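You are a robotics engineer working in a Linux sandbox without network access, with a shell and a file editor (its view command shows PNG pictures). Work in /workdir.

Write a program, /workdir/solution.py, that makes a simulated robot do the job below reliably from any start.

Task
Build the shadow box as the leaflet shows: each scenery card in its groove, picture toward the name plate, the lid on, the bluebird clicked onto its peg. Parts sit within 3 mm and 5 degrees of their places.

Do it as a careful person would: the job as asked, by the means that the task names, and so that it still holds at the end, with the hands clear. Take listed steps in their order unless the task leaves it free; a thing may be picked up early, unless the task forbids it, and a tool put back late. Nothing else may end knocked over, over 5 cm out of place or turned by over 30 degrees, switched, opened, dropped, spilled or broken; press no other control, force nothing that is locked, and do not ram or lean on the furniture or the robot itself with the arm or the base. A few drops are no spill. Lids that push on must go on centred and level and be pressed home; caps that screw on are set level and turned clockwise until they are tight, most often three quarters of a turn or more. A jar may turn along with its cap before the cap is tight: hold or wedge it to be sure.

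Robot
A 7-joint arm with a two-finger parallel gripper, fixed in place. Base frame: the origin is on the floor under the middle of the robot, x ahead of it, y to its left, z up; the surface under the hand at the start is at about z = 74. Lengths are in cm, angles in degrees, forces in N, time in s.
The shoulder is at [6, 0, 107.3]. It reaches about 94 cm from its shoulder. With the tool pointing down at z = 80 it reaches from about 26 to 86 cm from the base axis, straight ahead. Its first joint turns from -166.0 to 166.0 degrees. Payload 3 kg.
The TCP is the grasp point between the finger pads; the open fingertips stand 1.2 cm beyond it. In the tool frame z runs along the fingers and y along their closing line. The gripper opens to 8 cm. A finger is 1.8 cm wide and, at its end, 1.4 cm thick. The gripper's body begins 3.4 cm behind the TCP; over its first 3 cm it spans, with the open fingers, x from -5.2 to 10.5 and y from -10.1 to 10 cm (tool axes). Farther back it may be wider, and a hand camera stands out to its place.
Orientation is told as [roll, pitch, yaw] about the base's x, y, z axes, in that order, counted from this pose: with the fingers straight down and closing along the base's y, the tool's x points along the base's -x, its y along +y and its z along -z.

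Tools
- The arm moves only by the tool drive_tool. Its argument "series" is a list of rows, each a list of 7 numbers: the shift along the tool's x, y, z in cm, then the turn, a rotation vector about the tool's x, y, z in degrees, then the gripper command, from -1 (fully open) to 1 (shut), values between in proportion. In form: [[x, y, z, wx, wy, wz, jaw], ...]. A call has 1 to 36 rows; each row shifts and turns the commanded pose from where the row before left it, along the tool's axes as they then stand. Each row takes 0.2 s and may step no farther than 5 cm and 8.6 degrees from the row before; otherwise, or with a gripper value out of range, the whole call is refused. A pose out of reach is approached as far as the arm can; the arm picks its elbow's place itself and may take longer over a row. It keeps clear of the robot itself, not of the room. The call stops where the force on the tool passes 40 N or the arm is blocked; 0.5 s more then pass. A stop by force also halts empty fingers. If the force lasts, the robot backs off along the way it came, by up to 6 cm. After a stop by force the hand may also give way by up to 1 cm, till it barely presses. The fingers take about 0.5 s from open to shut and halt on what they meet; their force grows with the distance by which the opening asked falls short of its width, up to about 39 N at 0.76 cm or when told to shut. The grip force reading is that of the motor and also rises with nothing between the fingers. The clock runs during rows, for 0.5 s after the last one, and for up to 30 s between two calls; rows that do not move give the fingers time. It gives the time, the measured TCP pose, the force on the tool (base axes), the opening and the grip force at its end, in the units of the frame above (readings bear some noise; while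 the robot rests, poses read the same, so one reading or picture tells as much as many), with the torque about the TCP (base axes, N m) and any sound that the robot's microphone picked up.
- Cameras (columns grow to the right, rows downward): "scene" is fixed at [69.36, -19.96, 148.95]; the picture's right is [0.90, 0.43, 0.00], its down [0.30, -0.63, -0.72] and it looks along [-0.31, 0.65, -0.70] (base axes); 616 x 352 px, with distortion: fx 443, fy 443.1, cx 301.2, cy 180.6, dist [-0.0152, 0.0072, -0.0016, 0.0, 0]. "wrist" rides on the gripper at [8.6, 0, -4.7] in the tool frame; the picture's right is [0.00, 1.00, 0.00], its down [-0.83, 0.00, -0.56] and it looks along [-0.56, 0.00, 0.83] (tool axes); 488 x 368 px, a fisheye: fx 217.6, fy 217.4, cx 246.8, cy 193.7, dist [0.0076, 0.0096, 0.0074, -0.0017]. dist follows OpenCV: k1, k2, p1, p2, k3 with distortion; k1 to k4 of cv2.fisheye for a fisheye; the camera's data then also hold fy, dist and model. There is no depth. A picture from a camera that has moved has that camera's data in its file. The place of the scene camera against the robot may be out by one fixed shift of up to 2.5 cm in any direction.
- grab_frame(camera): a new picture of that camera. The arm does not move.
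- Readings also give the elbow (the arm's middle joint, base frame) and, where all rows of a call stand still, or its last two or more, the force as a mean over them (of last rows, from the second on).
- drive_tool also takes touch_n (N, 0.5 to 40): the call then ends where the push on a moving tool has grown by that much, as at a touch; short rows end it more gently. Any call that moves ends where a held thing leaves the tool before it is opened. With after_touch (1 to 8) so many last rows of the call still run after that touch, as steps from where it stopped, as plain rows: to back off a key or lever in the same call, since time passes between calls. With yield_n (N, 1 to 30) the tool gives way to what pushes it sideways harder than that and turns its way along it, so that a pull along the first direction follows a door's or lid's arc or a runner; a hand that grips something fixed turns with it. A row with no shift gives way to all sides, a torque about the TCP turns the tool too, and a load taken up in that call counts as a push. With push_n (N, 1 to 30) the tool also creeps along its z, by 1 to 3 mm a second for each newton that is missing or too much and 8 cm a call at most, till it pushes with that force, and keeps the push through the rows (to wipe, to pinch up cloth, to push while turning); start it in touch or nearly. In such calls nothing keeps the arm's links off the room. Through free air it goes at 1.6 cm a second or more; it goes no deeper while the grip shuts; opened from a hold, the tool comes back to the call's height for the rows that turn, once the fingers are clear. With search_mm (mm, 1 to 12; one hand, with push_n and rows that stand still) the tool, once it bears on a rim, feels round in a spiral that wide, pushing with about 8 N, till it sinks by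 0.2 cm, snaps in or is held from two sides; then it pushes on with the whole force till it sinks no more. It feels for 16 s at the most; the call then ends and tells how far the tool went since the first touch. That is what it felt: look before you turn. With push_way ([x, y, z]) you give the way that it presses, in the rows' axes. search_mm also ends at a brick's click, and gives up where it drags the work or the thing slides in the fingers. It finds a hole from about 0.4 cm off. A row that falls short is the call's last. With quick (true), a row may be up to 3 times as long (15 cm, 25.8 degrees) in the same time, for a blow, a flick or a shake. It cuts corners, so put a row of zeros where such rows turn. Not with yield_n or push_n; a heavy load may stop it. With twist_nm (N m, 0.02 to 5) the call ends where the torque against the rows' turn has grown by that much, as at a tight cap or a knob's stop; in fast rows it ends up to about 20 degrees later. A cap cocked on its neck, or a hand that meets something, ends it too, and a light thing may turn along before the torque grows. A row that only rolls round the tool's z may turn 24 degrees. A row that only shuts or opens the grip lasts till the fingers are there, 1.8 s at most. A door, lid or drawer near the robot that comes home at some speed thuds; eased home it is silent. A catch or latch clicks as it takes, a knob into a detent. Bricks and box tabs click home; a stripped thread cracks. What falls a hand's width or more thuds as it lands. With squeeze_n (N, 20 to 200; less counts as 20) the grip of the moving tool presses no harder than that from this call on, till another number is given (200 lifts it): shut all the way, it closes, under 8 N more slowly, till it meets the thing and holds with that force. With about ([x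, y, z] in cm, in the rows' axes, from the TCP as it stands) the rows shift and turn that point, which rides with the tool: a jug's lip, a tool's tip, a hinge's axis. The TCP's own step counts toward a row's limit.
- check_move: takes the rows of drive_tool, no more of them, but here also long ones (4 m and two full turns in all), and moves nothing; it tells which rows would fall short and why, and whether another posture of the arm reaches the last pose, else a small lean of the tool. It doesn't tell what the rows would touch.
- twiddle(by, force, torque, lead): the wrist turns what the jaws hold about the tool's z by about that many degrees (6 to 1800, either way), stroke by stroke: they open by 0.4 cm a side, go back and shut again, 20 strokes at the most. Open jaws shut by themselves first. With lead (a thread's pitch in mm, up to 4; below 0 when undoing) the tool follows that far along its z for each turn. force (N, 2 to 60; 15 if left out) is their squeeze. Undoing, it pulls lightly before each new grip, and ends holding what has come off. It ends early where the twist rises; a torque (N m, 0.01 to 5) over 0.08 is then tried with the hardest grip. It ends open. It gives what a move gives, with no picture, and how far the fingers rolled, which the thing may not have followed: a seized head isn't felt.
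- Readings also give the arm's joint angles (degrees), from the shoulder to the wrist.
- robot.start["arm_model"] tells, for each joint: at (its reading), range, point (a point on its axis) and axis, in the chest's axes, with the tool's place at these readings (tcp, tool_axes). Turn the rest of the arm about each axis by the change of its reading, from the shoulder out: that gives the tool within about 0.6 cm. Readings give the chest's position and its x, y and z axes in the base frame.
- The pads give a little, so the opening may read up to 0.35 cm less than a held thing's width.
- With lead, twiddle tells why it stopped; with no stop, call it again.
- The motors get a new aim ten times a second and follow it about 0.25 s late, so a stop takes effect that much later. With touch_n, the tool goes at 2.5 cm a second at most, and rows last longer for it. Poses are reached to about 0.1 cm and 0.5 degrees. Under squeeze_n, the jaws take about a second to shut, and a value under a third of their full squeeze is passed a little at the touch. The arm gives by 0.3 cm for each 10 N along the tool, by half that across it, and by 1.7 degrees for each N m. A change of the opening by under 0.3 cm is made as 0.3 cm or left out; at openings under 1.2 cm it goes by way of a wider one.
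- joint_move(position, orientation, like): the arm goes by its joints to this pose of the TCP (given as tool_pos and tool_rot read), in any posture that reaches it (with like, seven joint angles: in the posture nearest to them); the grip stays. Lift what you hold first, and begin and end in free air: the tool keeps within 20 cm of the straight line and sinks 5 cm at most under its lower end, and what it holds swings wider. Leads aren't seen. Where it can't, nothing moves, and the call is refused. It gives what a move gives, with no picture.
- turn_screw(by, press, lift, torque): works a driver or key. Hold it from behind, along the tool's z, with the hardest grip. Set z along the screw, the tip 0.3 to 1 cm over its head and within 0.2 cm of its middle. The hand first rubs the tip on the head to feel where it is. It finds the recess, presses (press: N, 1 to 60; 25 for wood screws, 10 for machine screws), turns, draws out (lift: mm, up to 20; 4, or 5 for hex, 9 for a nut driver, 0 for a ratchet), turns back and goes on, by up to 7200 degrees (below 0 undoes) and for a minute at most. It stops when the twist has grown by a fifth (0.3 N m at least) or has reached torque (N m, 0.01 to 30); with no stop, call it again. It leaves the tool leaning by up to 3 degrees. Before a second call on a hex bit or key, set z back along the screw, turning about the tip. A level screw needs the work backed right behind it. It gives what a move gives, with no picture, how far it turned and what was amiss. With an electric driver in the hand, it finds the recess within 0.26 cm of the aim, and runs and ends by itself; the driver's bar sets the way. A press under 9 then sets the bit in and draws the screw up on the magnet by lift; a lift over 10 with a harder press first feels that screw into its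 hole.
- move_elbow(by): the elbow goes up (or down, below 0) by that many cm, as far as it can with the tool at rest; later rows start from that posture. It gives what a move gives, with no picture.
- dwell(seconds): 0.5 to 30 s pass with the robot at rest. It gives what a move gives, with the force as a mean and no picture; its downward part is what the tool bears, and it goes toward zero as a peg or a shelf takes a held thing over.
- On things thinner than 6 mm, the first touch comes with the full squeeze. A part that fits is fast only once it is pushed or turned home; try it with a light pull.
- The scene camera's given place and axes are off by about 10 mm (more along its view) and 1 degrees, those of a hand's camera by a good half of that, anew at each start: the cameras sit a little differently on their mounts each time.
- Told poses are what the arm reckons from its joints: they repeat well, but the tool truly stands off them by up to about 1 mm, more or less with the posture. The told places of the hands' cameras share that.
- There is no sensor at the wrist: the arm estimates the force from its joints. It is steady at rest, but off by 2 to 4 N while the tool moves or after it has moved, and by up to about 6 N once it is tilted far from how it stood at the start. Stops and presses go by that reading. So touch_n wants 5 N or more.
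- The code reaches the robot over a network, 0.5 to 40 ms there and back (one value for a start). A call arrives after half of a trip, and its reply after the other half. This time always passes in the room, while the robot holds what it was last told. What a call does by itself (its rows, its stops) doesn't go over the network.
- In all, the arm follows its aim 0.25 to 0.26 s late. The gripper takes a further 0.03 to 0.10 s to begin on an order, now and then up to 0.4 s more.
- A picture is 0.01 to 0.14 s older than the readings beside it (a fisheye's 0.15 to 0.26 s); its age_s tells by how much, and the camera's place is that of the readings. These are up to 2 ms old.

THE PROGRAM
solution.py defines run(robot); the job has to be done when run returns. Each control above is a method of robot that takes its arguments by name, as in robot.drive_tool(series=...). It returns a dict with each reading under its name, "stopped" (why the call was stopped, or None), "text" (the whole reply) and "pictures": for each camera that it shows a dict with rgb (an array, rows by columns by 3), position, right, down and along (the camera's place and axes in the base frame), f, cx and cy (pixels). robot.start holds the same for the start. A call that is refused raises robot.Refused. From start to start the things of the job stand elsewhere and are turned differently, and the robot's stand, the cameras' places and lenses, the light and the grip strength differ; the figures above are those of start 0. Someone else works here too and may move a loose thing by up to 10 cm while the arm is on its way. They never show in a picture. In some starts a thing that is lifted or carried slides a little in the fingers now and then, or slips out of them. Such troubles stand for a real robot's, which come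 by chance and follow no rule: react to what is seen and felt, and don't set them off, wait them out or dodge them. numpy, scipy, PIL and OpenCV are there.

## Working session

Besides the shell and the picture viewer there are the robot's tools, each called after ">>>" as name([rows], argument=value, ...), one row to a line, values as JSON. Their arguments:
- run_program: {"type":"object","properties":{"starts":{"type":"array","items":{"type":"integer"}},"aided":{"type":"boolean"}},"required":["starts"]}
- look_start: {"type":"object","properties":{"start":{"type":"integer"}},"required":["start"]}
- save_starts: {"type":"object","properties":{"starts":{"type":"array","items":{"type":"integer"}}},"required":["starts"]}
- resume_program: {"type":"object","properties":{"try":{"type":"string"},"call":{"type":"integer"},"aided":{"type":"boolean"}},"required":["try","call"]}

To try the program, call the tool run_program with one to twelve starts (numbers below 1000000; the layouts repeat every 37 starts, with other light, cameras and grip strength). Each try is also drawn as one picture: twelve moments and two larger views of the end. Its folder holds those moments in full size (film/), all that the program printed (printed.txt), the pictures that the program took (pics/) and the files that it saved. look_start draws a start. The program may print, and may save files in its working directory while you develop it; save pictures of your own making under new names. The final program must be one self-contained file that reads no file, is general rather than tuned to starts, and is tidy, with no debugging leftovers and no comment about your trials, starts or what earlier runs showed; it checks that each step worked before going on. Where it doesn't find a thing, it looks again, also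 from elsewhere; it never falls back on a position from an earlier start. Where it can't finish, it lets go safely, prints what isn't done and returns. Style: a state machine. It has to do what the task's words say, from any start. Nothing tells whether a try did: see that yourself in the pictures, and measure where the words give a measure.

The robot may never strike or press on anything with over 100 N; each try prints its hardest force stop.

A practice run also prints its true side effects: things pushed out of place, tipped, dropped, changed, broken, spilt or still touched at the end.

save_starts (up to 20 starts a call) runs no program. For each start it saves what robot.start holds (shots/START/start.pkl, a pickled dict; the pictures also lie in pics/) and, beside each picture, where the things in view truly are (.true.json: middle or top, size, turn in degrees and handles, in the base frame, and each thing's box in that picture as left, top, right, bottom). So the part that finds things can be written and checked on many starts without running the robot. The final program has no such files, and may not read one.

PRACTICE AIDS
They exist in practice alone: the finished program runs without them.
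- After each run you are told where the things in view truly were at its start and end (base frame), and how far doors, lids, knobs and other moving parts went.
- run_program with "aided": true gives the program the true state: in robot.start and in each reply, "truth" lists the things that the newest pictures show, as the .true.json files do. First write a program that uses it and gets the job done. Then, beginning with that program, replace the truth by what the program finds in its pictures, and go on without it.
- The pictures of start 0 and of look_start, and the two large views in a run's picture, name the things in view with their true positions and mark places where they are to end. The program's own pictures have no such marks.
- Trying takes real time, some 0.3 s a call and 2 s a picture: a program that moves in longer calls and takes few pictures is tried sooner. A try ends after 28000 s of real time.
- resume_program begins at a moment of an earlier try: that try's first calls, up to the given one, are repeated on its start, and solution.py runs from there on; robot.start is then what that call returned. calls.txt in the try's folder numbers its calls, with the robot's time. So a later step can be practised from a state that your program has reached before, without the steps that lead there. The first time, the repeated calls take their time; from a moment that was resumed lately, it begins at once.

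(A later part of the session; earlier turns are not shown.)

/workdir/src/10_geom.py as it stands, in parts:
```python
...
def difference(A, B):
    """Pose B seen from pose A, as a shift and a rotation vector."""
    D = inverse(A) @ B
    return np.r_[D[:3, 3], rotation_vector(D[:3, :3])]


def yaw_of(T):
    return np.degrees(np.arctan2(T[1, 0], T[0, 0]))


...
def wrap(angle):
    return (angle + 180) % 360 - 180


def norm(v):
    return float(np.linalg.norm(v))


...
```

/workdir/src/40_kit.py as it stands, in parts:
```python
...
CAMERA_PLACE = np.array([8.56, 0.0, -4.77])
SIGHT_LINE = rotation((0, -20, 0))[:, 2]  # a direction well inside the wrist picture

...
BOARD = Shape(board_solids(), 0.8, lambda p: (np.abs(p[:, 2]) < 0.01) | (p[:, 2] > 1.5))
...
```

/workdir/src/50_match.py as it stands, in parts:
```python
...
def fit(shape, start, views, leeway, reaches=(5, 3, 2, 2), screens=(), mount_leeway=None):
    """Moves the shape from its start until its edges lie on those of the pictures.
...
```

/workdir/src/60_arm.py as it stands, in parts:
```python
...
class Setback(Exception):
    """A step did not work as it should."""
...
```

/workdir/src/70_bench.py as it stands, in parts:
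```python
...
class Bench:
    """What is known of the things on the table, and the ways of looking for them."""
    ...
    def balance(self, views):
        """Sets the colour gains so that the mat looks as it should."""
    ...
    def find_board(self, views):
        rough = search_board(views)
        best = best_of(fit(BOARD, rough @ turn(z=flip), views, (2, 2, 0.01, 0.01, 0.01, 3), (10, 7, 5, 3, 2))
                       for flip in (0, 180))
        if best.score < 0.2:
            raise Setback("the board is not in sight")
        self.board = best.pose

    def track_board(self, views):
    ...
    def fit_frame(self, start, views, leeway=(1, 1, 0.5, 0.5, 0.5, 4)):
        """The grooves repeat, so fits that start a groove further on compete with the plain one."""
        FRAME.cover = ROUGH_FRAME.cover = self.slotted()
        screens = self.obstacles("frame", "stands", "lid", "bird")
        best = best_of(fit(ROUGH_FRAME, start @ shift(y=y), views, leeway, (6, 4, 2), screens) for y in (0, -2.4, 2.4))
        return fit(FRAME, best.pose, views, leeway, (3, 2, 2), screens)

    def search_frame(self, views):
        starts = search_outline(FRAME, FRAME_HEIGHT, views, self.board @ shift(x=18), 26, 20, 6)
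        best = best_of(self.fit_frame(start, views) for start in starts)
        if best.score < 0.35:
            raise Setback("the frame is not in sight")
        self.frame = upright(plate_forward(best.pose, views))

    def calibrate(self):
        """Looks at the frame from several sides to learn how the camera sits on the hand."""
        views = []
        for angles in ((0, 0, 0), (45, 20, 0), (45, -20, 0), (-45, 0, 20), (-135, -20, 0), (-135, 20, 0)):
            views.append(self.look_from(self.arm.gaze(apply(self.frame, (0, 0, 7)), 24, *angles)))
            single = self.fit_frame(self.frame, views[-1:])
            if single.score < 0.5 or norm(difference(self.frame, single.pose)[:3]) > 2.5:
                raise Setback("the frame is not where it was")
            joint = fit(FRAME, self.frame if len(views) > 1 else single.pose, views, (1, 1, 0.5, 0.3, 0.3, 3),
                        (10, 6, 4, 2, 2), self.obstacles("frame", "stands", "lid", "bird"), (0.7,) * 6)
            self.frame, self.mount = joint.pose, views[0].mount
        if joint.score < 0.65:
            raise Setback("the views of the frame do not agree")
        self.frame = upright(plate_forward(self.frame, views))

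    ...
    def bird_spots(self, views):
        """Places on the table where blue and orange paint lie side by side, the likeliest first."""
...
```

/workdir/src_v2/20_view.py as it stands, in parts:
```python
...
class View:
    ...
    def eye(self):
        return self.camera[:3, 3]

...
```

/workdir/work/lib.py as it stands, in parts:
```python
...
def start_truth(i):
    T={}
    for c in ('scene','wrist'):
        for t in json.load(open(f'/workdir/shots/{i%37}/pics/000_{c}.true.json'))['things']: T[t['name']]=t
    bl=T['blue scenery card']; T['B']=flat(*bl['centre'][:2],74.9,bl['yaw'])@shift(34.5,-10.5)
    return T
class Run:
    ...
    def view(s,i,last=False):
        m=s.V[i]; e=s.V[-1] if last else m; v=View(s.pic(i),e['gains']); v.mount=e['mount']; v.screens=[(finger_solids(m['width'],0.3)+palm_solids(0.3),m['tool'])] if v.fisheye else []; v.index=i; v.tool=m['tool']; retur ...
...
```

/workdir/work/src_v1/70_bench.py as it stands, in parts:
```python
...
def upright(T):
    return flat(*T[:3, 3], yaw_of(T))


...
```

View /workdir/work/a.png

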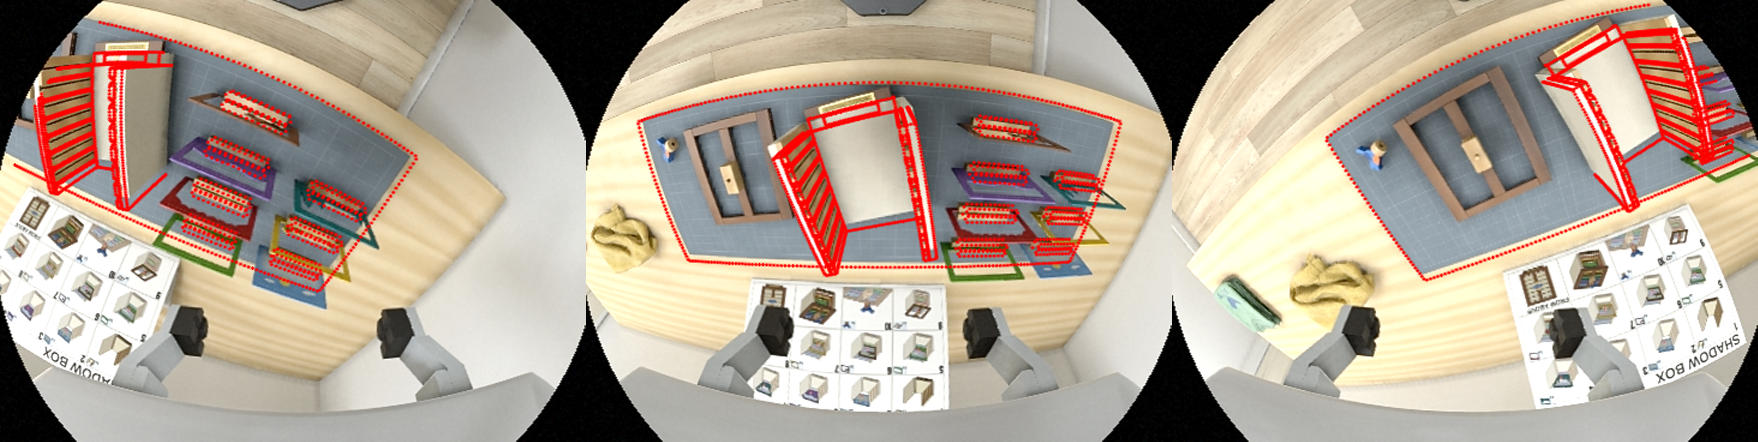

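```bash
cd /workdir && cat > work/ed.py <<'E'
def edit(path, pairs):
    s=open('/workdir/src/'+path).read()
    for a,b in pairs:
        assert s.count(a)==1, (path, a, s.count(a))
        s=s.replace(a,b)
    open('/workdir/src/'+path,'w').write(s)
E
cd work && python3 - <<'E'
from ed import edit
edit('70_bench.py',[('''        if best.score < 0.2:
            raise Setback("the board is not in sight")
        self.board = best.pose
''','''        best = fit(BOARD, best.pose, views, (2, 2, 0.05, 0.05, 0.05, 3), (14, 10, 7, 5, 3, 2), (), MOUNT_LEEWAY)
        if best.score < 0.3:
            raise Setback("the board is not in sight")
        self.board, self.mount = upright(best.pose), views[0].mount
'''),
('"lid", "bird"), (0.7,) * 6)','"lid", "bird"), MOUNT_LEEWAY)')])
edit('40_kit.py',[("SIGHT_LINE =","MOUNT_LEEWAY = (0.7,) * 6  # how far the camera may sit off its told place, in cm and degrees\nSIGHT_LINE =")])
E
cat > t31.py <<'E'
from lib import *
for d in sorted(glob.glob('/workdir/runs/01[34]_start*')):
    name=d.split('/')[-1]; r=Run.__new__(Run); r.dir=d; r.L=pickle.load(open(d+'/log.pkl','rb')); r.V=r.L['views']; r.F=r.L['fits']; r.C=r.L['calls']
    T=start_truth(int(name.split('start')[1])); b=Bench(None,None)
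    V=[r.view(i) for i in range(3)]
    b.find_board(V); b.balance(V); fr=T['shadow box frame']
    sb=fit(BOARD,b.board,V,(.1,.1,.01,.01,.01,.1),(2,)).score
    try: b.search_frame(V); e=((b.frame[:3,3]-(*fr['centre'][:2],74.9)).round(1), round(wrap(yaw_of(b.frame)-fr['yaw'])),round(b.fit_frame(b.frame,V).score,2))
    except Setback as x: e=x
    sp=b.bird_spots(V) if b.frame is not None else []
    print(name,round(sb,2),difference(np.eye(4),b.mount),difference(np.eye(4),r.V[-1]['mount']),e,[round(norm(s[:2]-T['wooden bluebird']['centre'][:2]),1) for s in sp])
E
python3 t31.py
```

```text
013_start10 0.77 [-0.17 -0.02 -0.97 -0.66 -0.64 -0.05] [-0.16  0.02 -0.87 -0.52 -0.4  -0.11] (array([-0.7, -0.7,  0. ]), 0, 0.86) [0.6, 6.5, 6.8]
013_start12 0.83 [-0.31  0.26 -0.02 -0.06  0.34  0.16] [-0.3   0.27 -0.09 -0.15  0.25  0.28] (array([-0.6,  0.5,  0.1]), 0, 0.89) [0.5, 6.1, 6.6]
013_start13 0.67 [ 0.11 -0.16 -0.03  0.07 -0.63  0.2 ] [ 0.37 -0.24  0.01 -0.01 -0.39 -0.12] (array([1.1, 0.4, 0.1]), 0, 0.75) [1.8, 5.4, 58.8]
013_start35 0.81 [ 0.    0.32 -0.73 -0.06 -0.09  0.66] [ 0.16  0.36 -0.66  0.02  0.02  0.52] (array([ 0.9,  0.4, -0. ]), 0, 0.87) [1.6, 5.6, 7.3]
014_start0 0.79 [ 0.17  0.56 -1.   -0.3  -0.33  0.24] [ 0.26  0.56 -1.   -0.18 -0.08  0.07] (array([0.8, 0.5, 0. ]), 0, 0.88) [0.9, 5.8, 6.8]
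014_start1 0.77 [ 0.49 -0.2   0.01 -0.04  0.64  0.44] [ 0.24 -0.2   0.07 -0.2   0.61  0.63] (array([ 0.4, -0.5,  0.1]), 0, 0.87) [0.6, 5.8, 6.4]
014_start12 0.82 [-0.3   0.27  0.02 -0.14  0.34  0.15] [-0.3   0.26 -0.07 -0.15  0.25  0.32] (array([-0.5,  0.6, -0. ]), 0, 0.92) [0.4, 6.4, 6.6]
014_start13 0.67 [ 0.25 -0.21 -0.04  0.04 -0.55  0.07] [ 0.38 -0.23  0.03  0.01 -0.43  0.  ] (array([1. , 0.4, 0.1]), 0, 0.76) [1.7, 5.4, 58.9]
014_start2 0.8 [ 0.68 -0.25 -0.35  0.07  0.39  0.23] [ 0.54 -0.22 -0.37  0.1   0.48  0.34] (array([-0.8,  0.6,  0.1]), 0, 0.87) [0.4, 6.4, 6.4]
014_start3 0.86 [-0.77 -0.52  0.41  0.07  0.18  0.13] [-0.46 -0.52  0.49  0.07  0.61 -0.17] (array([0.9, 0.3, 0. ]), 0, 0.89) [0.3, 6.1, 6.5]
014_start4 0.78 [ 0.28 -0.19  0.27  0.59  0.08  0.82] [ 0.36 -0.24  0.28  0.63  0.18  0.9 ] (array([0.8, 0.7, 0. ]), 0, 0.88) [0.6, 6.3, 6.8]
014_start5 0.67 [ 0.16 -0.61 -0.6   0.23 -0.27 -0.25] [-0.   -0.72 -0.48  0.16 -0.06 -0.24] (array([-0.6, -0.6,  0. ]), 180, 0.76) [1.4, 6.0, 6.6]
014_start6 0.8 [ 0.05 -0.03 -1.58 -0.5  -0.19 -0.21] [0. 0. 0. 0. 0. 0.] (array([ 0.9, -0. ,  0. ]), -1, 0.9) [1.2, 6.3, 6.4]
014_start7 0.79 [ 0.38  0.48 -1.46  0.23 -0.18  0.13] [ 0.31  0.45 -1.44  0.2  -0.1   0.24] (array([0.7, 0.7, 0. ]), 0, 0.87) [0.5, 6.2, 6.6]
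014_start8 0.77 [ 0.45 -0.26 -0.22 -0.07  0.23  0.5 ] [ 0.63 -0.26 -0.16 -0.19  0.33  0.58] (array([0.9, 0.4, 0. ]), -1, 0.88) [0.6, 6.0, 6.7]
014_start9 0.73 [ 0.35  0.35 -1.05  0.21  0.17 -0.35] [ 0.    0.28 -1.07  0.31  0.23 -0.1 ] (array([0.4, 0.9, 0. ]), 0, 0.81) [0.8, 7.0, 5.8]
```

```bash
cd /workdir; ls; wc -l src/*; cat work/build.sh
```

```text
pics
runs
shots
solution.py
src
src_v2
start0
work
   89 src/10_geom.py
   98 src/20_view.py
  125 src/30_shape.py
  183 src/40_kit.py
  244 src/50_match.py
  165 src/60_arm.py
  317 src/70_bench.py
  547 src/80_job.py
 1768 total
#!/bin/bash
# build.sh [final]  -> /workdir/solution.py
cd /workdir
if [ "$1" = final ]; then cat src/*.py > solution.py; else cat src/*.py work/dev_tail.py $1 > solution.py; fi
python3 -c "import ast;ast.parse(open('/workdir/solution.py').read())" && wc -l solution.py
```

```bash
cd /workdir; cat src/80_job.py
```

```text
# ---------------------------------------------------------------- grips

PARTS = (*CARDS, "lid", "bird")
CARD_GRIP = shift(z=CARD_HEIGHT - 0.6)
LID_GRIP = shift(z=2.65)
BIRD_GRIP = shift(z=2.5)

# On a card's upper edge, ever further from the plain grip: tip in the stand, way off centre, lean of the hand.
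CARD_GRIPS = ((0, 0, 0), (0, 4, 12), (0, 4.5, 20), (0, 5.2, 32), (1.2, 5.4, 33), (2.2, 5.6, 34))


def plain_grip(spin):
    return CARD_GRIP @ turn(z=spin) @ FLIP


def centred(held):
    """A flat thing's pose in the tool's axes once the pads have centred it and turned it parallel to themselves."""
    x, z = (held[:3, k] * (1, 0, 1) for k in (0, 2))
    return pose(held[:3, 3] * (1, 0, 1), Rotation.from_matrix(np.c_[x, np.cross(z, x), z]).as_matrix())


def is_plain(held):
    """Whether a card hangs straight from the middle of its upper edge."""
    grip = apply(inverse(held), (0, 0, 0)) - CARD_GRIP[:3, 3]
    return lean_of(held @ FLIP) < 3 and abs(grip[0]) < 1.0 and abs(grip[2]) < 0.7


def lowest(solids, place):
    return apply(place, corners_of(solids))[:, 2].min()


def resting(bird, held):
    """The held bird's pose, raised or lowered until it or a finger is just over level zero."""
    return shift(z=-min(lowest(BIRD.solids, bird) - 0.1, lowest(finger_solids(7.5), bird @ inverse(held)) - 0.2)) @ bird


def standing(held):
    """The most upright rest that the hand can give the bird, from which it rocks onto its base; or None."""
    for tilt in sorted(range(-20, 21, 2), key=abs):
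        bird = resting(turn(x=tilt), held)
        tool = bird @ inverse(held)
        if lowest(PALM + WRIST, tool) > 0.6 and lean_of(tool @ FLIP) < 60:
            return bird
    return None


def bird_pinches(bird, board):
    """Ways to take the lying bird, as merit, tool pose, opening and the width that the fingers should meet.

    A hand that leans toward the head and pinches beak and tail can stand it up; any other can only move it.
    """
    along = unit(bird[:3, 0] * (1, 1, 0))
    head = np.cross(along, UP) * np.sign(np.cross(along, UP) @ bird[:3, 2])
    for middle, closing, toward, opening, widths in (((0, 0, BIRD_TIPS), along, head, 7.5, (4.0, 5.2)),
                                                     ((-0.3, 0, 1.5), head, along, 6.6, (2.4, 4.1))):
        middle = apply(bird, middle)
        for lean, side in product((-30, -15, 0, 15, 22, 28, 36, 44), (1, -1)):
            down = -np.cos(np.radians(lean)) * UP - np.sin(np.radians(lean)) * toward
            axes = np.c_[np.cross(side * closing, down), side * closing, down]
            for height in np.arange(0.5, 1.6, 0.1):
                tool = pose(middle + height * UP, axes)
                if gap(finger_solids(opening) + finger_solids(widths[0]), tool, GROUND, board) > 0.17:
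                    break
            overlap = BIRD_THICKNESS / 2 - height + np.abs(axes[2, ::2]) @ (0.9, 1.2)
            if overlap > 0.5 and lowest(PALM + WRIST, tool) > board[2, 3] + 0.6:
                rest = standing(inverse(tool) @ bird)
                merit = 2 * min(overlap, 1.1) + (-abs(lean) / 30 if rest is None else 6 - lean_of(rest) / 20)
                yield merit, tool, opening, widths


# ---------------------------------------------------------------- the job


class Job:
    """A state machine: each state is a method that returns the next one. A setback leads to recover."""

    TRIES = 7

    def __init__(self, robot):
        self.robot = robot
        self.arm = Arm(robot)
        self.bench = Bench(robot, self.arm)
        self.surveyed = False
        self.setbacks = Counter()
        self.source = None  # where the tool took its load, the opening it came in with, and the load's width
        self.stand = None  # where on the board the card in the hand came from

    def run(self):
        state = self.survey
        while state:
            try:
                state = state()
            except (Setback, self.robot.Refused) as trouble:
                step = self.part if self.surveyed else "survey"
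                print(f"{step}: {trouble}")
                self.setbacks[step] += 1
                state = None if state == self.give_up else self.recover if self.setbacks[step] < self.TRIES else self.give_up
        missing = [part for part in PARTS if part not in self.bench.placed]
        print("Not done: " + ", ".join(missing) if missing else "The shadow box is built.")

    @property
    def part(self):
        """The part whose turn it is."""
        return next((part for part in PARTS if part not in self.bench.placed), None)

    def next_step(self):
        holding = bool(self.bench.load)
        if self.part in CARDS:
            return self.slot_card if holding else self.pick_card
        if self.part == "lid":
            return self.seat_lid if holding else self.pick_lid
        if self.part == "bird":
            return self.peg_bird if holding else self.find_bird
        return self.withdraw

    # ---- handling

    def shut_on(self, solids, place, opening, widths):
        """Shuts the fingers and checks that they meet the width of the thing."""
        arm, bench = self.arm, self.bench
        arm.grip(0)
        if not widths[0] < arm.width < widths[1]:
            arm.grip(opening)
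            raise Setback("the fingers did not get hold")
        bench.load, bench.held = solids, inverse(arm.tool) @ place
        self.source = arm.tool, opening, arm.width

    def take(self, solids, place, tool, opening, widths):
        """Comes down to the tool pose with the fingers at this opening, and shuts them."""
        self.arm.jaw = 1 - opening / 4
        self.arm.move(shift(z=3) @ tool, step=1.5)
        if self.arm.feel(self.arm.slid(tool)):
            raise Setback("the fingers met something")
        self.shut_on(solids, place, opening, widths)

    def let_go(self, opening):
        self.arm.grip(opening)
        self.bench.load = []

    def refit_load(self, shape, view, leeway, least):
        """Brings up to date how the load sits in the fingers."""
        view.screens = view.screens[:1]
        seen = fit(shape, self.arm.tool @ self.bench.held, [view], leeway, (10, 7, 5, 3, 2, 2))
        if seen.score > least:
            self.bench.held = inverse(self.arm.tool) @ seen.pose
        return seen.score > least

    # ---- finding things, at the start and after a setback

    def survey(self):
        bench = self.bench
        bench.mount, bench.frame, bench.lid, bench.bird, bench.waiting = np.eye(4), None, None, None, {}
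        bench.board = search_board([View(picture) for picture in self.robot.start["pictures"].values()])
        if self.setbacks["survey"] > 1:
            bench.board = search_board(bench.sweep())
        views = bench.overview(self.fresh_spin("survey"))
        bench.find_board(views)
        bench.balance(views)
        bench.search_frame(views)
        bench.calibrate()
        for view in views:
            view.mount = bench.mount
        bench.track_board(views)
        bench.sort_cards([shift(x, y) for x, y in STANDS])
        self.surveyed = True
        bench.search_lid(views, [0])
        bench.bird = pose(bench.bird_spots(views)[0])
        return self.next_step

    def fresh_spin(self, step):
        """Each new try looks from another side."""
        return (0, -45, -135, 45, -90)[self.setbacks[step] % 5]

    def recover(self):
        """Gets the hand clear, and finds everything anew."""
        arm, bench = self.arm, self.bench
        if bench.load and arm.width < 0.03:
            bench.load = []
            if self.part in CARDS:
                bench.waiting[self.part] = self.stand
        arm.rise(4)
        if not self.surveyed:
            return self.survey
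        bench.go(shift(z=1) @ arm.tool)
        if not bench.load:
            arm.jaw = -1.0
        views = bench.overview(self.fresh_spin(self.part))
        bench.track_board(views)
        if "lid" in bench.placed:
            bench.search_lid(views, [LID_SEAT])
            bench.frame = plate_forward(bench.frame_under_lid(), views)
        else:
            bench.search_frame(views)
            if not (bench.load and self.part == "lid"):
                bench.search_lid(views, [0, LID_SEAT] if self.part == "lid" else [0])
        if self.part == "bird" and not bench.load:
            bench.search_bird(bench.bird_spots(views))
        elif self.part not in ("bird", None):
            bench.bird = pose(bench.bird_spots(views)[0])
        return self.next_step

    def give_up(self):
        """Puts back what is in the hand."""
        if self.bench.load:
            tool, opening, _ = self.source
            self.bench.go(shift(z=3) @ tool)
            self.arm.feel(tool, step=0.3)
            self.let_go(opening)
        return self.withdraw()

    def withdraw(self):
        self.arm.rise(6)
        self.bench.go(shift(z=1) @ self.arm.tool)
        return None

    # ---- the cards

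    def choose_card_grip(self, card):
        """The plainest grip that is in reach: how the fingers tip the card, and the tool's pose on it."""
        arm, bench = self.arm, self.bench
        near, groove = np.sign(apply(inverse(card), arm.shoulder)), bench.groove(self.part)
        spins = sorted((0, 180), key=lambda spin: max(abs(arm.roll(T @ plain_grip(spin))) for T in (card, groove)))
        for (tip, offset, lean), spin in product(CARD_GRIPS, spins):
            tipped = turn(x=-near[1] * tip)
            grip = shift(x=near[0] * offset) @ CARD_GRIP @ turn(y=near[0] * lean) @ turn(z=spin) @ FLIP
            tool = card @ tipped @ grip
            if (arm.reaches(tool, shift(z=14.5) @ tool) and bench.room(whole_hand(2.4), tool, self.part) > 0.55
                    and bench.can_go(tool, shift(z=14.5) @ tool, groove @ plain_grip(spin))):
                return tipped, grip
        raise Setback("the card is out of reach")

    def pick_card(self):
        arm, bench, colour = self.arm, self.bench, self.part
        card = bench.board @ bench.waiting[colour]
        tipped, grip = self.choose_card_grip(card)
        near = np.sign(apply(inverse(card), arm.shoulder)[1])
        arm.jaw = -1.0
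        views = [bench.look_from(card @ shift(y=near * 6.5, z=8) @ grip)]
        arm.move(card @ shift(y=near * 2.5, z=7) @ grip)
        views.append(bench.look())
        seen = fit(CARD_SHAPES[colour], card, views, (1, 0.1, 0.05, 3, 0.05, 1), (6, 4, 3, 2, 2),
                   bench.obstacles(colour, "stands"))
        if seen.score < 0.55:
            raise Setback("the card is not in its stand")
        costs = face_costs(seen.pose, views)[:, CARDS.index(colour):]
        print("COSTS", colour, costs.round(2).tolist())
        if costs[1, 0] < costs[0, 0] - 0.2:
            bench.waiting[colour] = bench.waiting[colour] @ turn(z=180)
            raise Setback("the card faces the other way")
        if costs[0, 0] > costs[0].min() + 0.1:
            bench.sort_cards(list(bench.waiting.values()))
            raise Setback("another card is in this stand")
        card = upright(seen.pose) @ tipped
        self.take([card_solid(colour)], card, card @ grip, 2.4, (0.06, 0.4))
        bench.held = centred(bench.held)
        self.stand = bench.waiting.pop(colour)
        arm.move(card @ shift(z=2.2) @ inverse(card) @ arm.tool, step=0.5)
        return self.slot_card

    def regrip_card(self):
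        """Stands the card on the mat, loose between the fingers, and takes it anew by the plain grip."""
        arm, bench = self.arm, self.bench
        plain = plain_grip(180 * (bench.held[0, 0] > 0))
        ends = arm.tool[:3, 3], bench.frame[:3, 3]

        def bother(spot):
            return sum(norm(spot[:3, 3] - end) for end in ends) / 10 + abs(arm.roll(spot @ plain)) / 60

        def suits(spot):
            tools = spot @ inverse(bench.held), spot @ plain
            return (np.all(np.abs(apply(inverse(bench.board) @ spot, corners_of(bench.load))[:, :2])
                           < (BOARD_LENGTH / 2 - 1, BOARD_WIDTH / 2 - 1))
                    and all(arm.stretch(T) < 66 and abs(arm.roll(T)) < 135 for T in tools)
                    and bench.room(bench.load, spot) > 2.5 and all(bench.room(whole_hand(1.3), T) > 1.5 for T in tools)
                    and bench.can_go(tools[0]))

        spots = sorted((spot @ turn(z=yaw) for spot in bench.mat_spots(4) for yaw in range(0, 360, 30)), key=bother)
        spot = next(filter(suits, spots), None)
        if spot is None:
            raise Setback("there is no room to stand the card")
        bench.go(shift(z=3) @ spot @ inverse(bench.held))
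        touched = arm.feel(shift(z=-4.5) @ arm.tool, step=0.3)
        spot = upright(arm.tool @ bench.held)
        if not touched or spot[2, 3] - bench.board[2, 3] > 2.2:
            raise Setback("the card does not stand on the mat")
        spot[2, 3] = bench.board[2, 3]
        source = self.source
        self.let_go(1.25)
        bench.waiting[self.part] = self.stand
        arm.move(spot @ plain, step=1)
        self.shut_on([card_solid(self.part)], spot, 1.25, (0.06, 0.4))
        bench.held, self.source = centred(bench.held), source
        del bench.waiting[self.part]
        return self.slot_card

    def slot_card(self):
        arm, bench, colour = self.arm, self.bench, self.part
        depth = FRAME_HEIGHT - FRAME_FLOOR

        def tool_for(height):
            return shift(z=height) @ bench.groove(colour) @ inverse(bench.held)

        def height():
            return (arm.tool @ bench.held)[2, 3] - bench.groove(colour)[2, 3]

        if not is_plain(bench.held):
            return self.regrip_card
        view = bench.look_from(tool_for(depth + 3) @ shift(x=-4))
        bench.track_frame(view)
        view.screens = []
        seen = fit_held_card(view, arm.tool @ bench.held, colour)
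        if seen.score > 0.5:
            bench.held = inverse(arm.tool) @ seen.pose
        if not is_plain(bench.held):
            return self.regrip_card
        arm.move(tool_for(depth + 1.8), step=2)
        bench.track_frame(bench.look())
        if arm.feel(*(arm.slid(tool_for(depth + z), bench.held[:3, 3]) for z in (1.5, -1.2)), force=10, step=0.25):
            arm.seek(3)
            if height() > depth - 1.0:
                raise Setback("the card does not go in")
        middle = apply(bench.held, (0, 0, CARD_HEIGHT / 2))
        if arm.feel(arm.slid(tool_for(0.1), middle), force=10) and height() > 2.0:
            arm.rise(depth + 1 - height())
            self.setbacks[colour] += 1
            return self.regrip_card if self.setbacks[colour] < self.TRIES else self.give_up
        self.let_go(1.25)
        bench.waiting[colour] = self.stand
        arm.rise(7)
        return self.check_card

    def check_card(self):
        """Looks from the name plate's side for the card's picture, down in its groove."""
        arm, bench, colour = self.arm, self.bench, self.part
        above = arm.tool
        for forward in (6, 4, 8):
            arm.move(pose(-forward * bench.frame[:3, 1]) @ above)
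            view, groove = bench.look(), bench.groove(colour)
            seen = fit(CARD_SHAPES[colour], groove, [view], (0.1, 0.05, 0.5, 0.3, 0.3, 0.3), (4, 3, 2),
                       [(FRAME.solids, bench.frame)])
            costs = face_costs(groove, [view])[:, CARDS.index(colour)]
            if seen.score > 0.5 and abs(difference(groove, seen.pose)[2]) < 0.4 and costs[0] < costs[1]:
                bench.placed.append(colour)
                del bench.waiting[colour]
                return self.next_step
        raise Setback("the card is not in its groove")

    # ---- the lid

    def lid_seat(self):
        """Of the two ways round that the held lid can go on, the one that suits the arm."""
        seats = [self.bench.frame @ shift(z=LID_SEAT) @ turn(z=flip) for flip in (0, 180)]
        return min(seats, key=lambda seat: abs(self.arm.roll(seat @ inverse(self.bench.held))))

    def choose_lid_grip(self):
        """A grip on the lid's block, across or along it, and the opening and the width that go with it."""
        arm, bench = self.arm, self.bench
        choices = []
        for spin, lean in product((90, 270, 0, 180), (0, 14, -14, 26, -26)):
            grip = shift(z=abs(lean) / 70) @ LID_GRIP @ turn(z=spin) @ FLIP @ turn(y=lean)
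            width, tool = 2.2 if spin % 180 else 4.8, bench.lid @ grip
            seats = [bench.frame @ shift(z=LID_SEAT + 8) @ turn(z=flip) @ grip for flip in (0, 180)]
            if arm.reaches(tool, shift(z=14.5) @ tool) and any(map(arm.reaches, seats)):
                room = min(bench.room(whole_hand(width + 2.4), shift(z=z) @ tool, "lid") for z in (0, 5))
                if room > 0.5:
                    choices.append((min(room, 2.5) - abs(arm.roll(tool)) / 200 - width / 5 - abs(lean) / 10, grip, width))
        if not choices:
            raise Setback("the lid is out of reach")
        return max(choices, key=lambda choice: choice[0])[1:]

    def pick_lid(self):
        arm, bench = self.arm, self.bench
        grip, width = self.choose_lid_grip()
        arm.jaw = -1.0
        bench.track_lid(bench.look_from(shift(z=13) @ bench.lid @ grip))
        arm.move(shift(z=5) @ bench.lid @ grip, step=2)
        bench.track_lid(bench.look())
        self.take(LID.solids, bench.lid, bench.lid @ grip, width + 2.4, (width - 0.4, width + 0.3))
        bench.lid = None
        arm.rise(3)
        return self.seat_lid

    def seat_lid(self):
        arm, bench = self.arm, self.bench

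        def tool_for(height):
            return shift(z=height) @ self.lid_seat() @ inverse(bench.held)

        def height():
            return (arm.tool @ bench.held)[2, 3] - self.lid_seat()[2, 3]

        bench.go(tool_for(8))
        for lower in (2.5, None):
            if not self.refit_load(LID, bench.look(), (0.5, 0.5, 0.5, 5, 5, 5), 0.5):
                raise Setback("the lid does not sit in the fingers as it did")
            bench.track_frame(bench.look())
            if lower:
                arm.move(tool_for(lower), step=2)
        arm.feel(*(arm.slid(tool_for(z), bench.held[:3, 3]) for z in (1.6, -1.0)), step=0.25)
        if height() > 0.4:
            arm.seek(4)
        if height() > 0.4:
            raise Setback("the lid does not go on")
        arm.press(20)
        self.let_go(arm.width + 2)
        arm.rise(9)
        bench.lid = self.lid_seat()
        bench.track_lid(bench.look())
        miss = difference(self.lid_seat(), bench.lid)
        if abs(miss[2]) > 0.35 or norm(miss[3:5]) > 1.5:
            raise Setback("the lid is not level on the frame")
        bench.frame = bench.frame_under_lid()
        bench.placed.append("lid")
        return self.next_step

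    # ---- the bird

    def find_bird(self):
        bench = self.bench
        self.arm.jaw = -1.0
        bench.search_bird([apply(bench.bird, (0, 0, 2)) if lean_of(bench.bird) > 1e-3 else bench.bird[:3, 3]])
        return self.pick_bird if lean_of(bench.bird) < 20 else self.pinch_bird

    def pinch_bird(self):
        arm, bench = self.arm, self.bench
        choices = []
        for merit, tool, opening, widths in bird_pinches(bench.bird, bench.board):
            room = min(bench.room(whole_hand(opening), shift(z=z) @ tool, "bird") for z in (0, 5, 10))
            if room > 0.7 and arm.reaches(tool, shift(z=15) @ tool):
                ease = -abs(arm.roll(tool)) / 150 - max(arm.stretch(tool) - 64, 0) / 4
                choices.append((merit + min(room, 3) / 2 + ease, tool, opening, widths))
        choices.sort(key=lambda choice: -choice[0])
        _, tool, opening, widths = next((c for c in choices[:8] if bench.can_go(c[1])), [None] * 4)
        if tool is None:
            raise Setback("the bird is out of reach")
        seen = fit(BIRD, bench.bird, [bench.look_from(shift(z=5) @ tool)], (0.3, 0.3, 0.1, 3, 3, 3), (6, 4, 3, 2, 2),
                   bench.obstacles("bird"))
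        if seen.score < 0.5:
            raise Setback("the bird is not where it was")
        self.take(BIRD.solids, bench.bird, tool, opening, widths)
        bench.bird = None
        arm.rise(4)
        return self.set_down_bird

    def set_down_bird(self):
        """Stands the bird on a free part of the mat, or, where this grip cannot, lays it there."""
        arm, bench = self.arm, self.bench
        self.refit_load(BIRD, bench.look(), (0.3, 0.3, 0.3, 8, 8, 8), 0.5)
        rest = standing(bench.held)
        if rest is None:
            bird = arm.tool @ bench.held
            rest = resting(turn(z=-yaw_of(bird)) @ pose(axes=bird[:3, :3]), bench.held)
        grip = rest @ inverse(bench.held)

        def bother(spot):
            crosswise = abs(np.cross(spot[:3, 0], unit(spot[:3, 3] - arm.shoulder))[2])
            return (5 * crosswise + abs(arm.roll(spot @ grip)) / 150 + abs(arm.stretch(spot @ grip) - 55) / 10
                    - min(norm(spot[:2, 3] - bench.frame[:2, 3]), 30) / 4)

        def suits(spot):
            return (arm.reaches(spot @ grip) and bench.room(BIRD_BULK, spot) > 5
                    and bench.room(whole_hand(7.5), spot @ grip) > 1.5 and bench.can_go(spot @ grip))

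        spots = sorted((spot @ turn(z=yaw) for spot in bench.mat_spots(8) for yaw in range(0, 360, 15)), key=bother)
        spot = next(filter(suits, spots), None)
        if spot is None:
            raise Setback("there is no room to set the bird down")
        bench.go(shift(z=3) @ spot @ grip)
        arm.feel(arm.slid(spot @ grip), step=0.3)
        if arm.tool[2, 3] - (spot @ grip)[2, 3] > 1.0:
            raise Setback("something is in the way on the mat")
        bench.bird = arm.tool @ bench.held
        self.let_go(7.5)
        arm.rise(5)
        self.setbacks["bird"] += 0.25
        return self.find_bird if self.setbacks["bird"] < self.TRIES else self.give_up

    def pick_bird(self):
        """Takes the standing bird from above by its flat sides."""
        arm, bench = self.arm, self.bench
        bird = upright(bench.bird)
        grips = [BIRD_GRIP @ turn(z=spin) @ FLIP for spin in (0, 180)]
        grip = min(grips, key=lambda g: max(100, *(abs(arm.roll(T @ g)) for T in (bird, bench.frame))))
        if bench.room(whole_hand(4), bird @ grip, "bird") < 0.5:
            raise Setback("there is no room to take the bird")
        seen = fit(BIRD, bird, [bench.look_from(shift(z=5) @ bird @ grip)], (0.5, 0.5, 0.05, 0.1, 0.1, 5), (6, 4, 3, 2, 2))
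        if seen.score < 0.5:
            raise Setback("the bird is not where it was")
        bird = upright(seen.pose)
        self.take(BIRD.solids, bird, bird @ grip, 4, (1.0, 1.7))
        bench.held, bench.bird = centred(bench.held), None
        arm.rise(3)
        return self.peg_bird

    def peg_bird(self):
        arm, bench = self.arm, self.bench

        def seat():
            return flat(*apply(bench.lid, (0, 0, LID_BLOCK)), yaw_of(bench.frame_under_lid()))

        def tool_for(height):
            return shift(z=height) @ seat() @ inverse(bench.held)

        def height():
            return (arm.tool @ bench.held)[2, 3] - seat()[2, 3]

        def clicked():
            return any("snap" in sound or "click" in sound for sound in arm.sounds)

        if lean_of(bench.held @ FLIP) > 15 or arm.width > 2:
            return self.set_down_bird
        bench.track_lid(bench.look_from(tool_for(7)))
        arm.move(tool_for(2.2), step=2)
        view = bench.look()
        bench.track_lid(view)
        view.screens = view.screens[:1]
        fit(BIRD, arm.tool @ bench.held, [view], (0.2, 0.1, 0.2, 1, 3, 1), (6, 4, 3, 2, 2))
        arm.sounds.clear()
        arm.feel(*(arm.slid(tool_for(z), bench.held[:3, 3]) for z in (1.6, -0.6)), step=0.2)
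        if not clicked() and height() > 0.65:
            arm.seek(4)
        if not clicked() and height() > 0.65:
            raise Setback("the socket does not find the peg")
        for force in (16, 24, 32):
            if not clicked():
                arm.press(force)
        if not clicked():
            raise Setback("the bird does not click")
        arm.press(8)
        self.let_go(4)
        arm.rise(8)
        bench.bird = seat()
        bench.placed.append("bird")
        return self.check_bird

    def check_bird(self):
        bench = self.bench
        view = bench.look_from(self.arm.gaze(apply(bench.bird, (0, 0, 2)), 18, self.arm.spin_and_tilt(self.arm.tool)[0] , 20))
        bench.track_lid(view)
        seen = fit(BIRD, bench.bird, [view], (0.3, 0.3, 0.3, 3, 3, 5), (6, 4, 3, 2, 2))
        return self.next_step


def run(robot):
    Job(robot).run()
```

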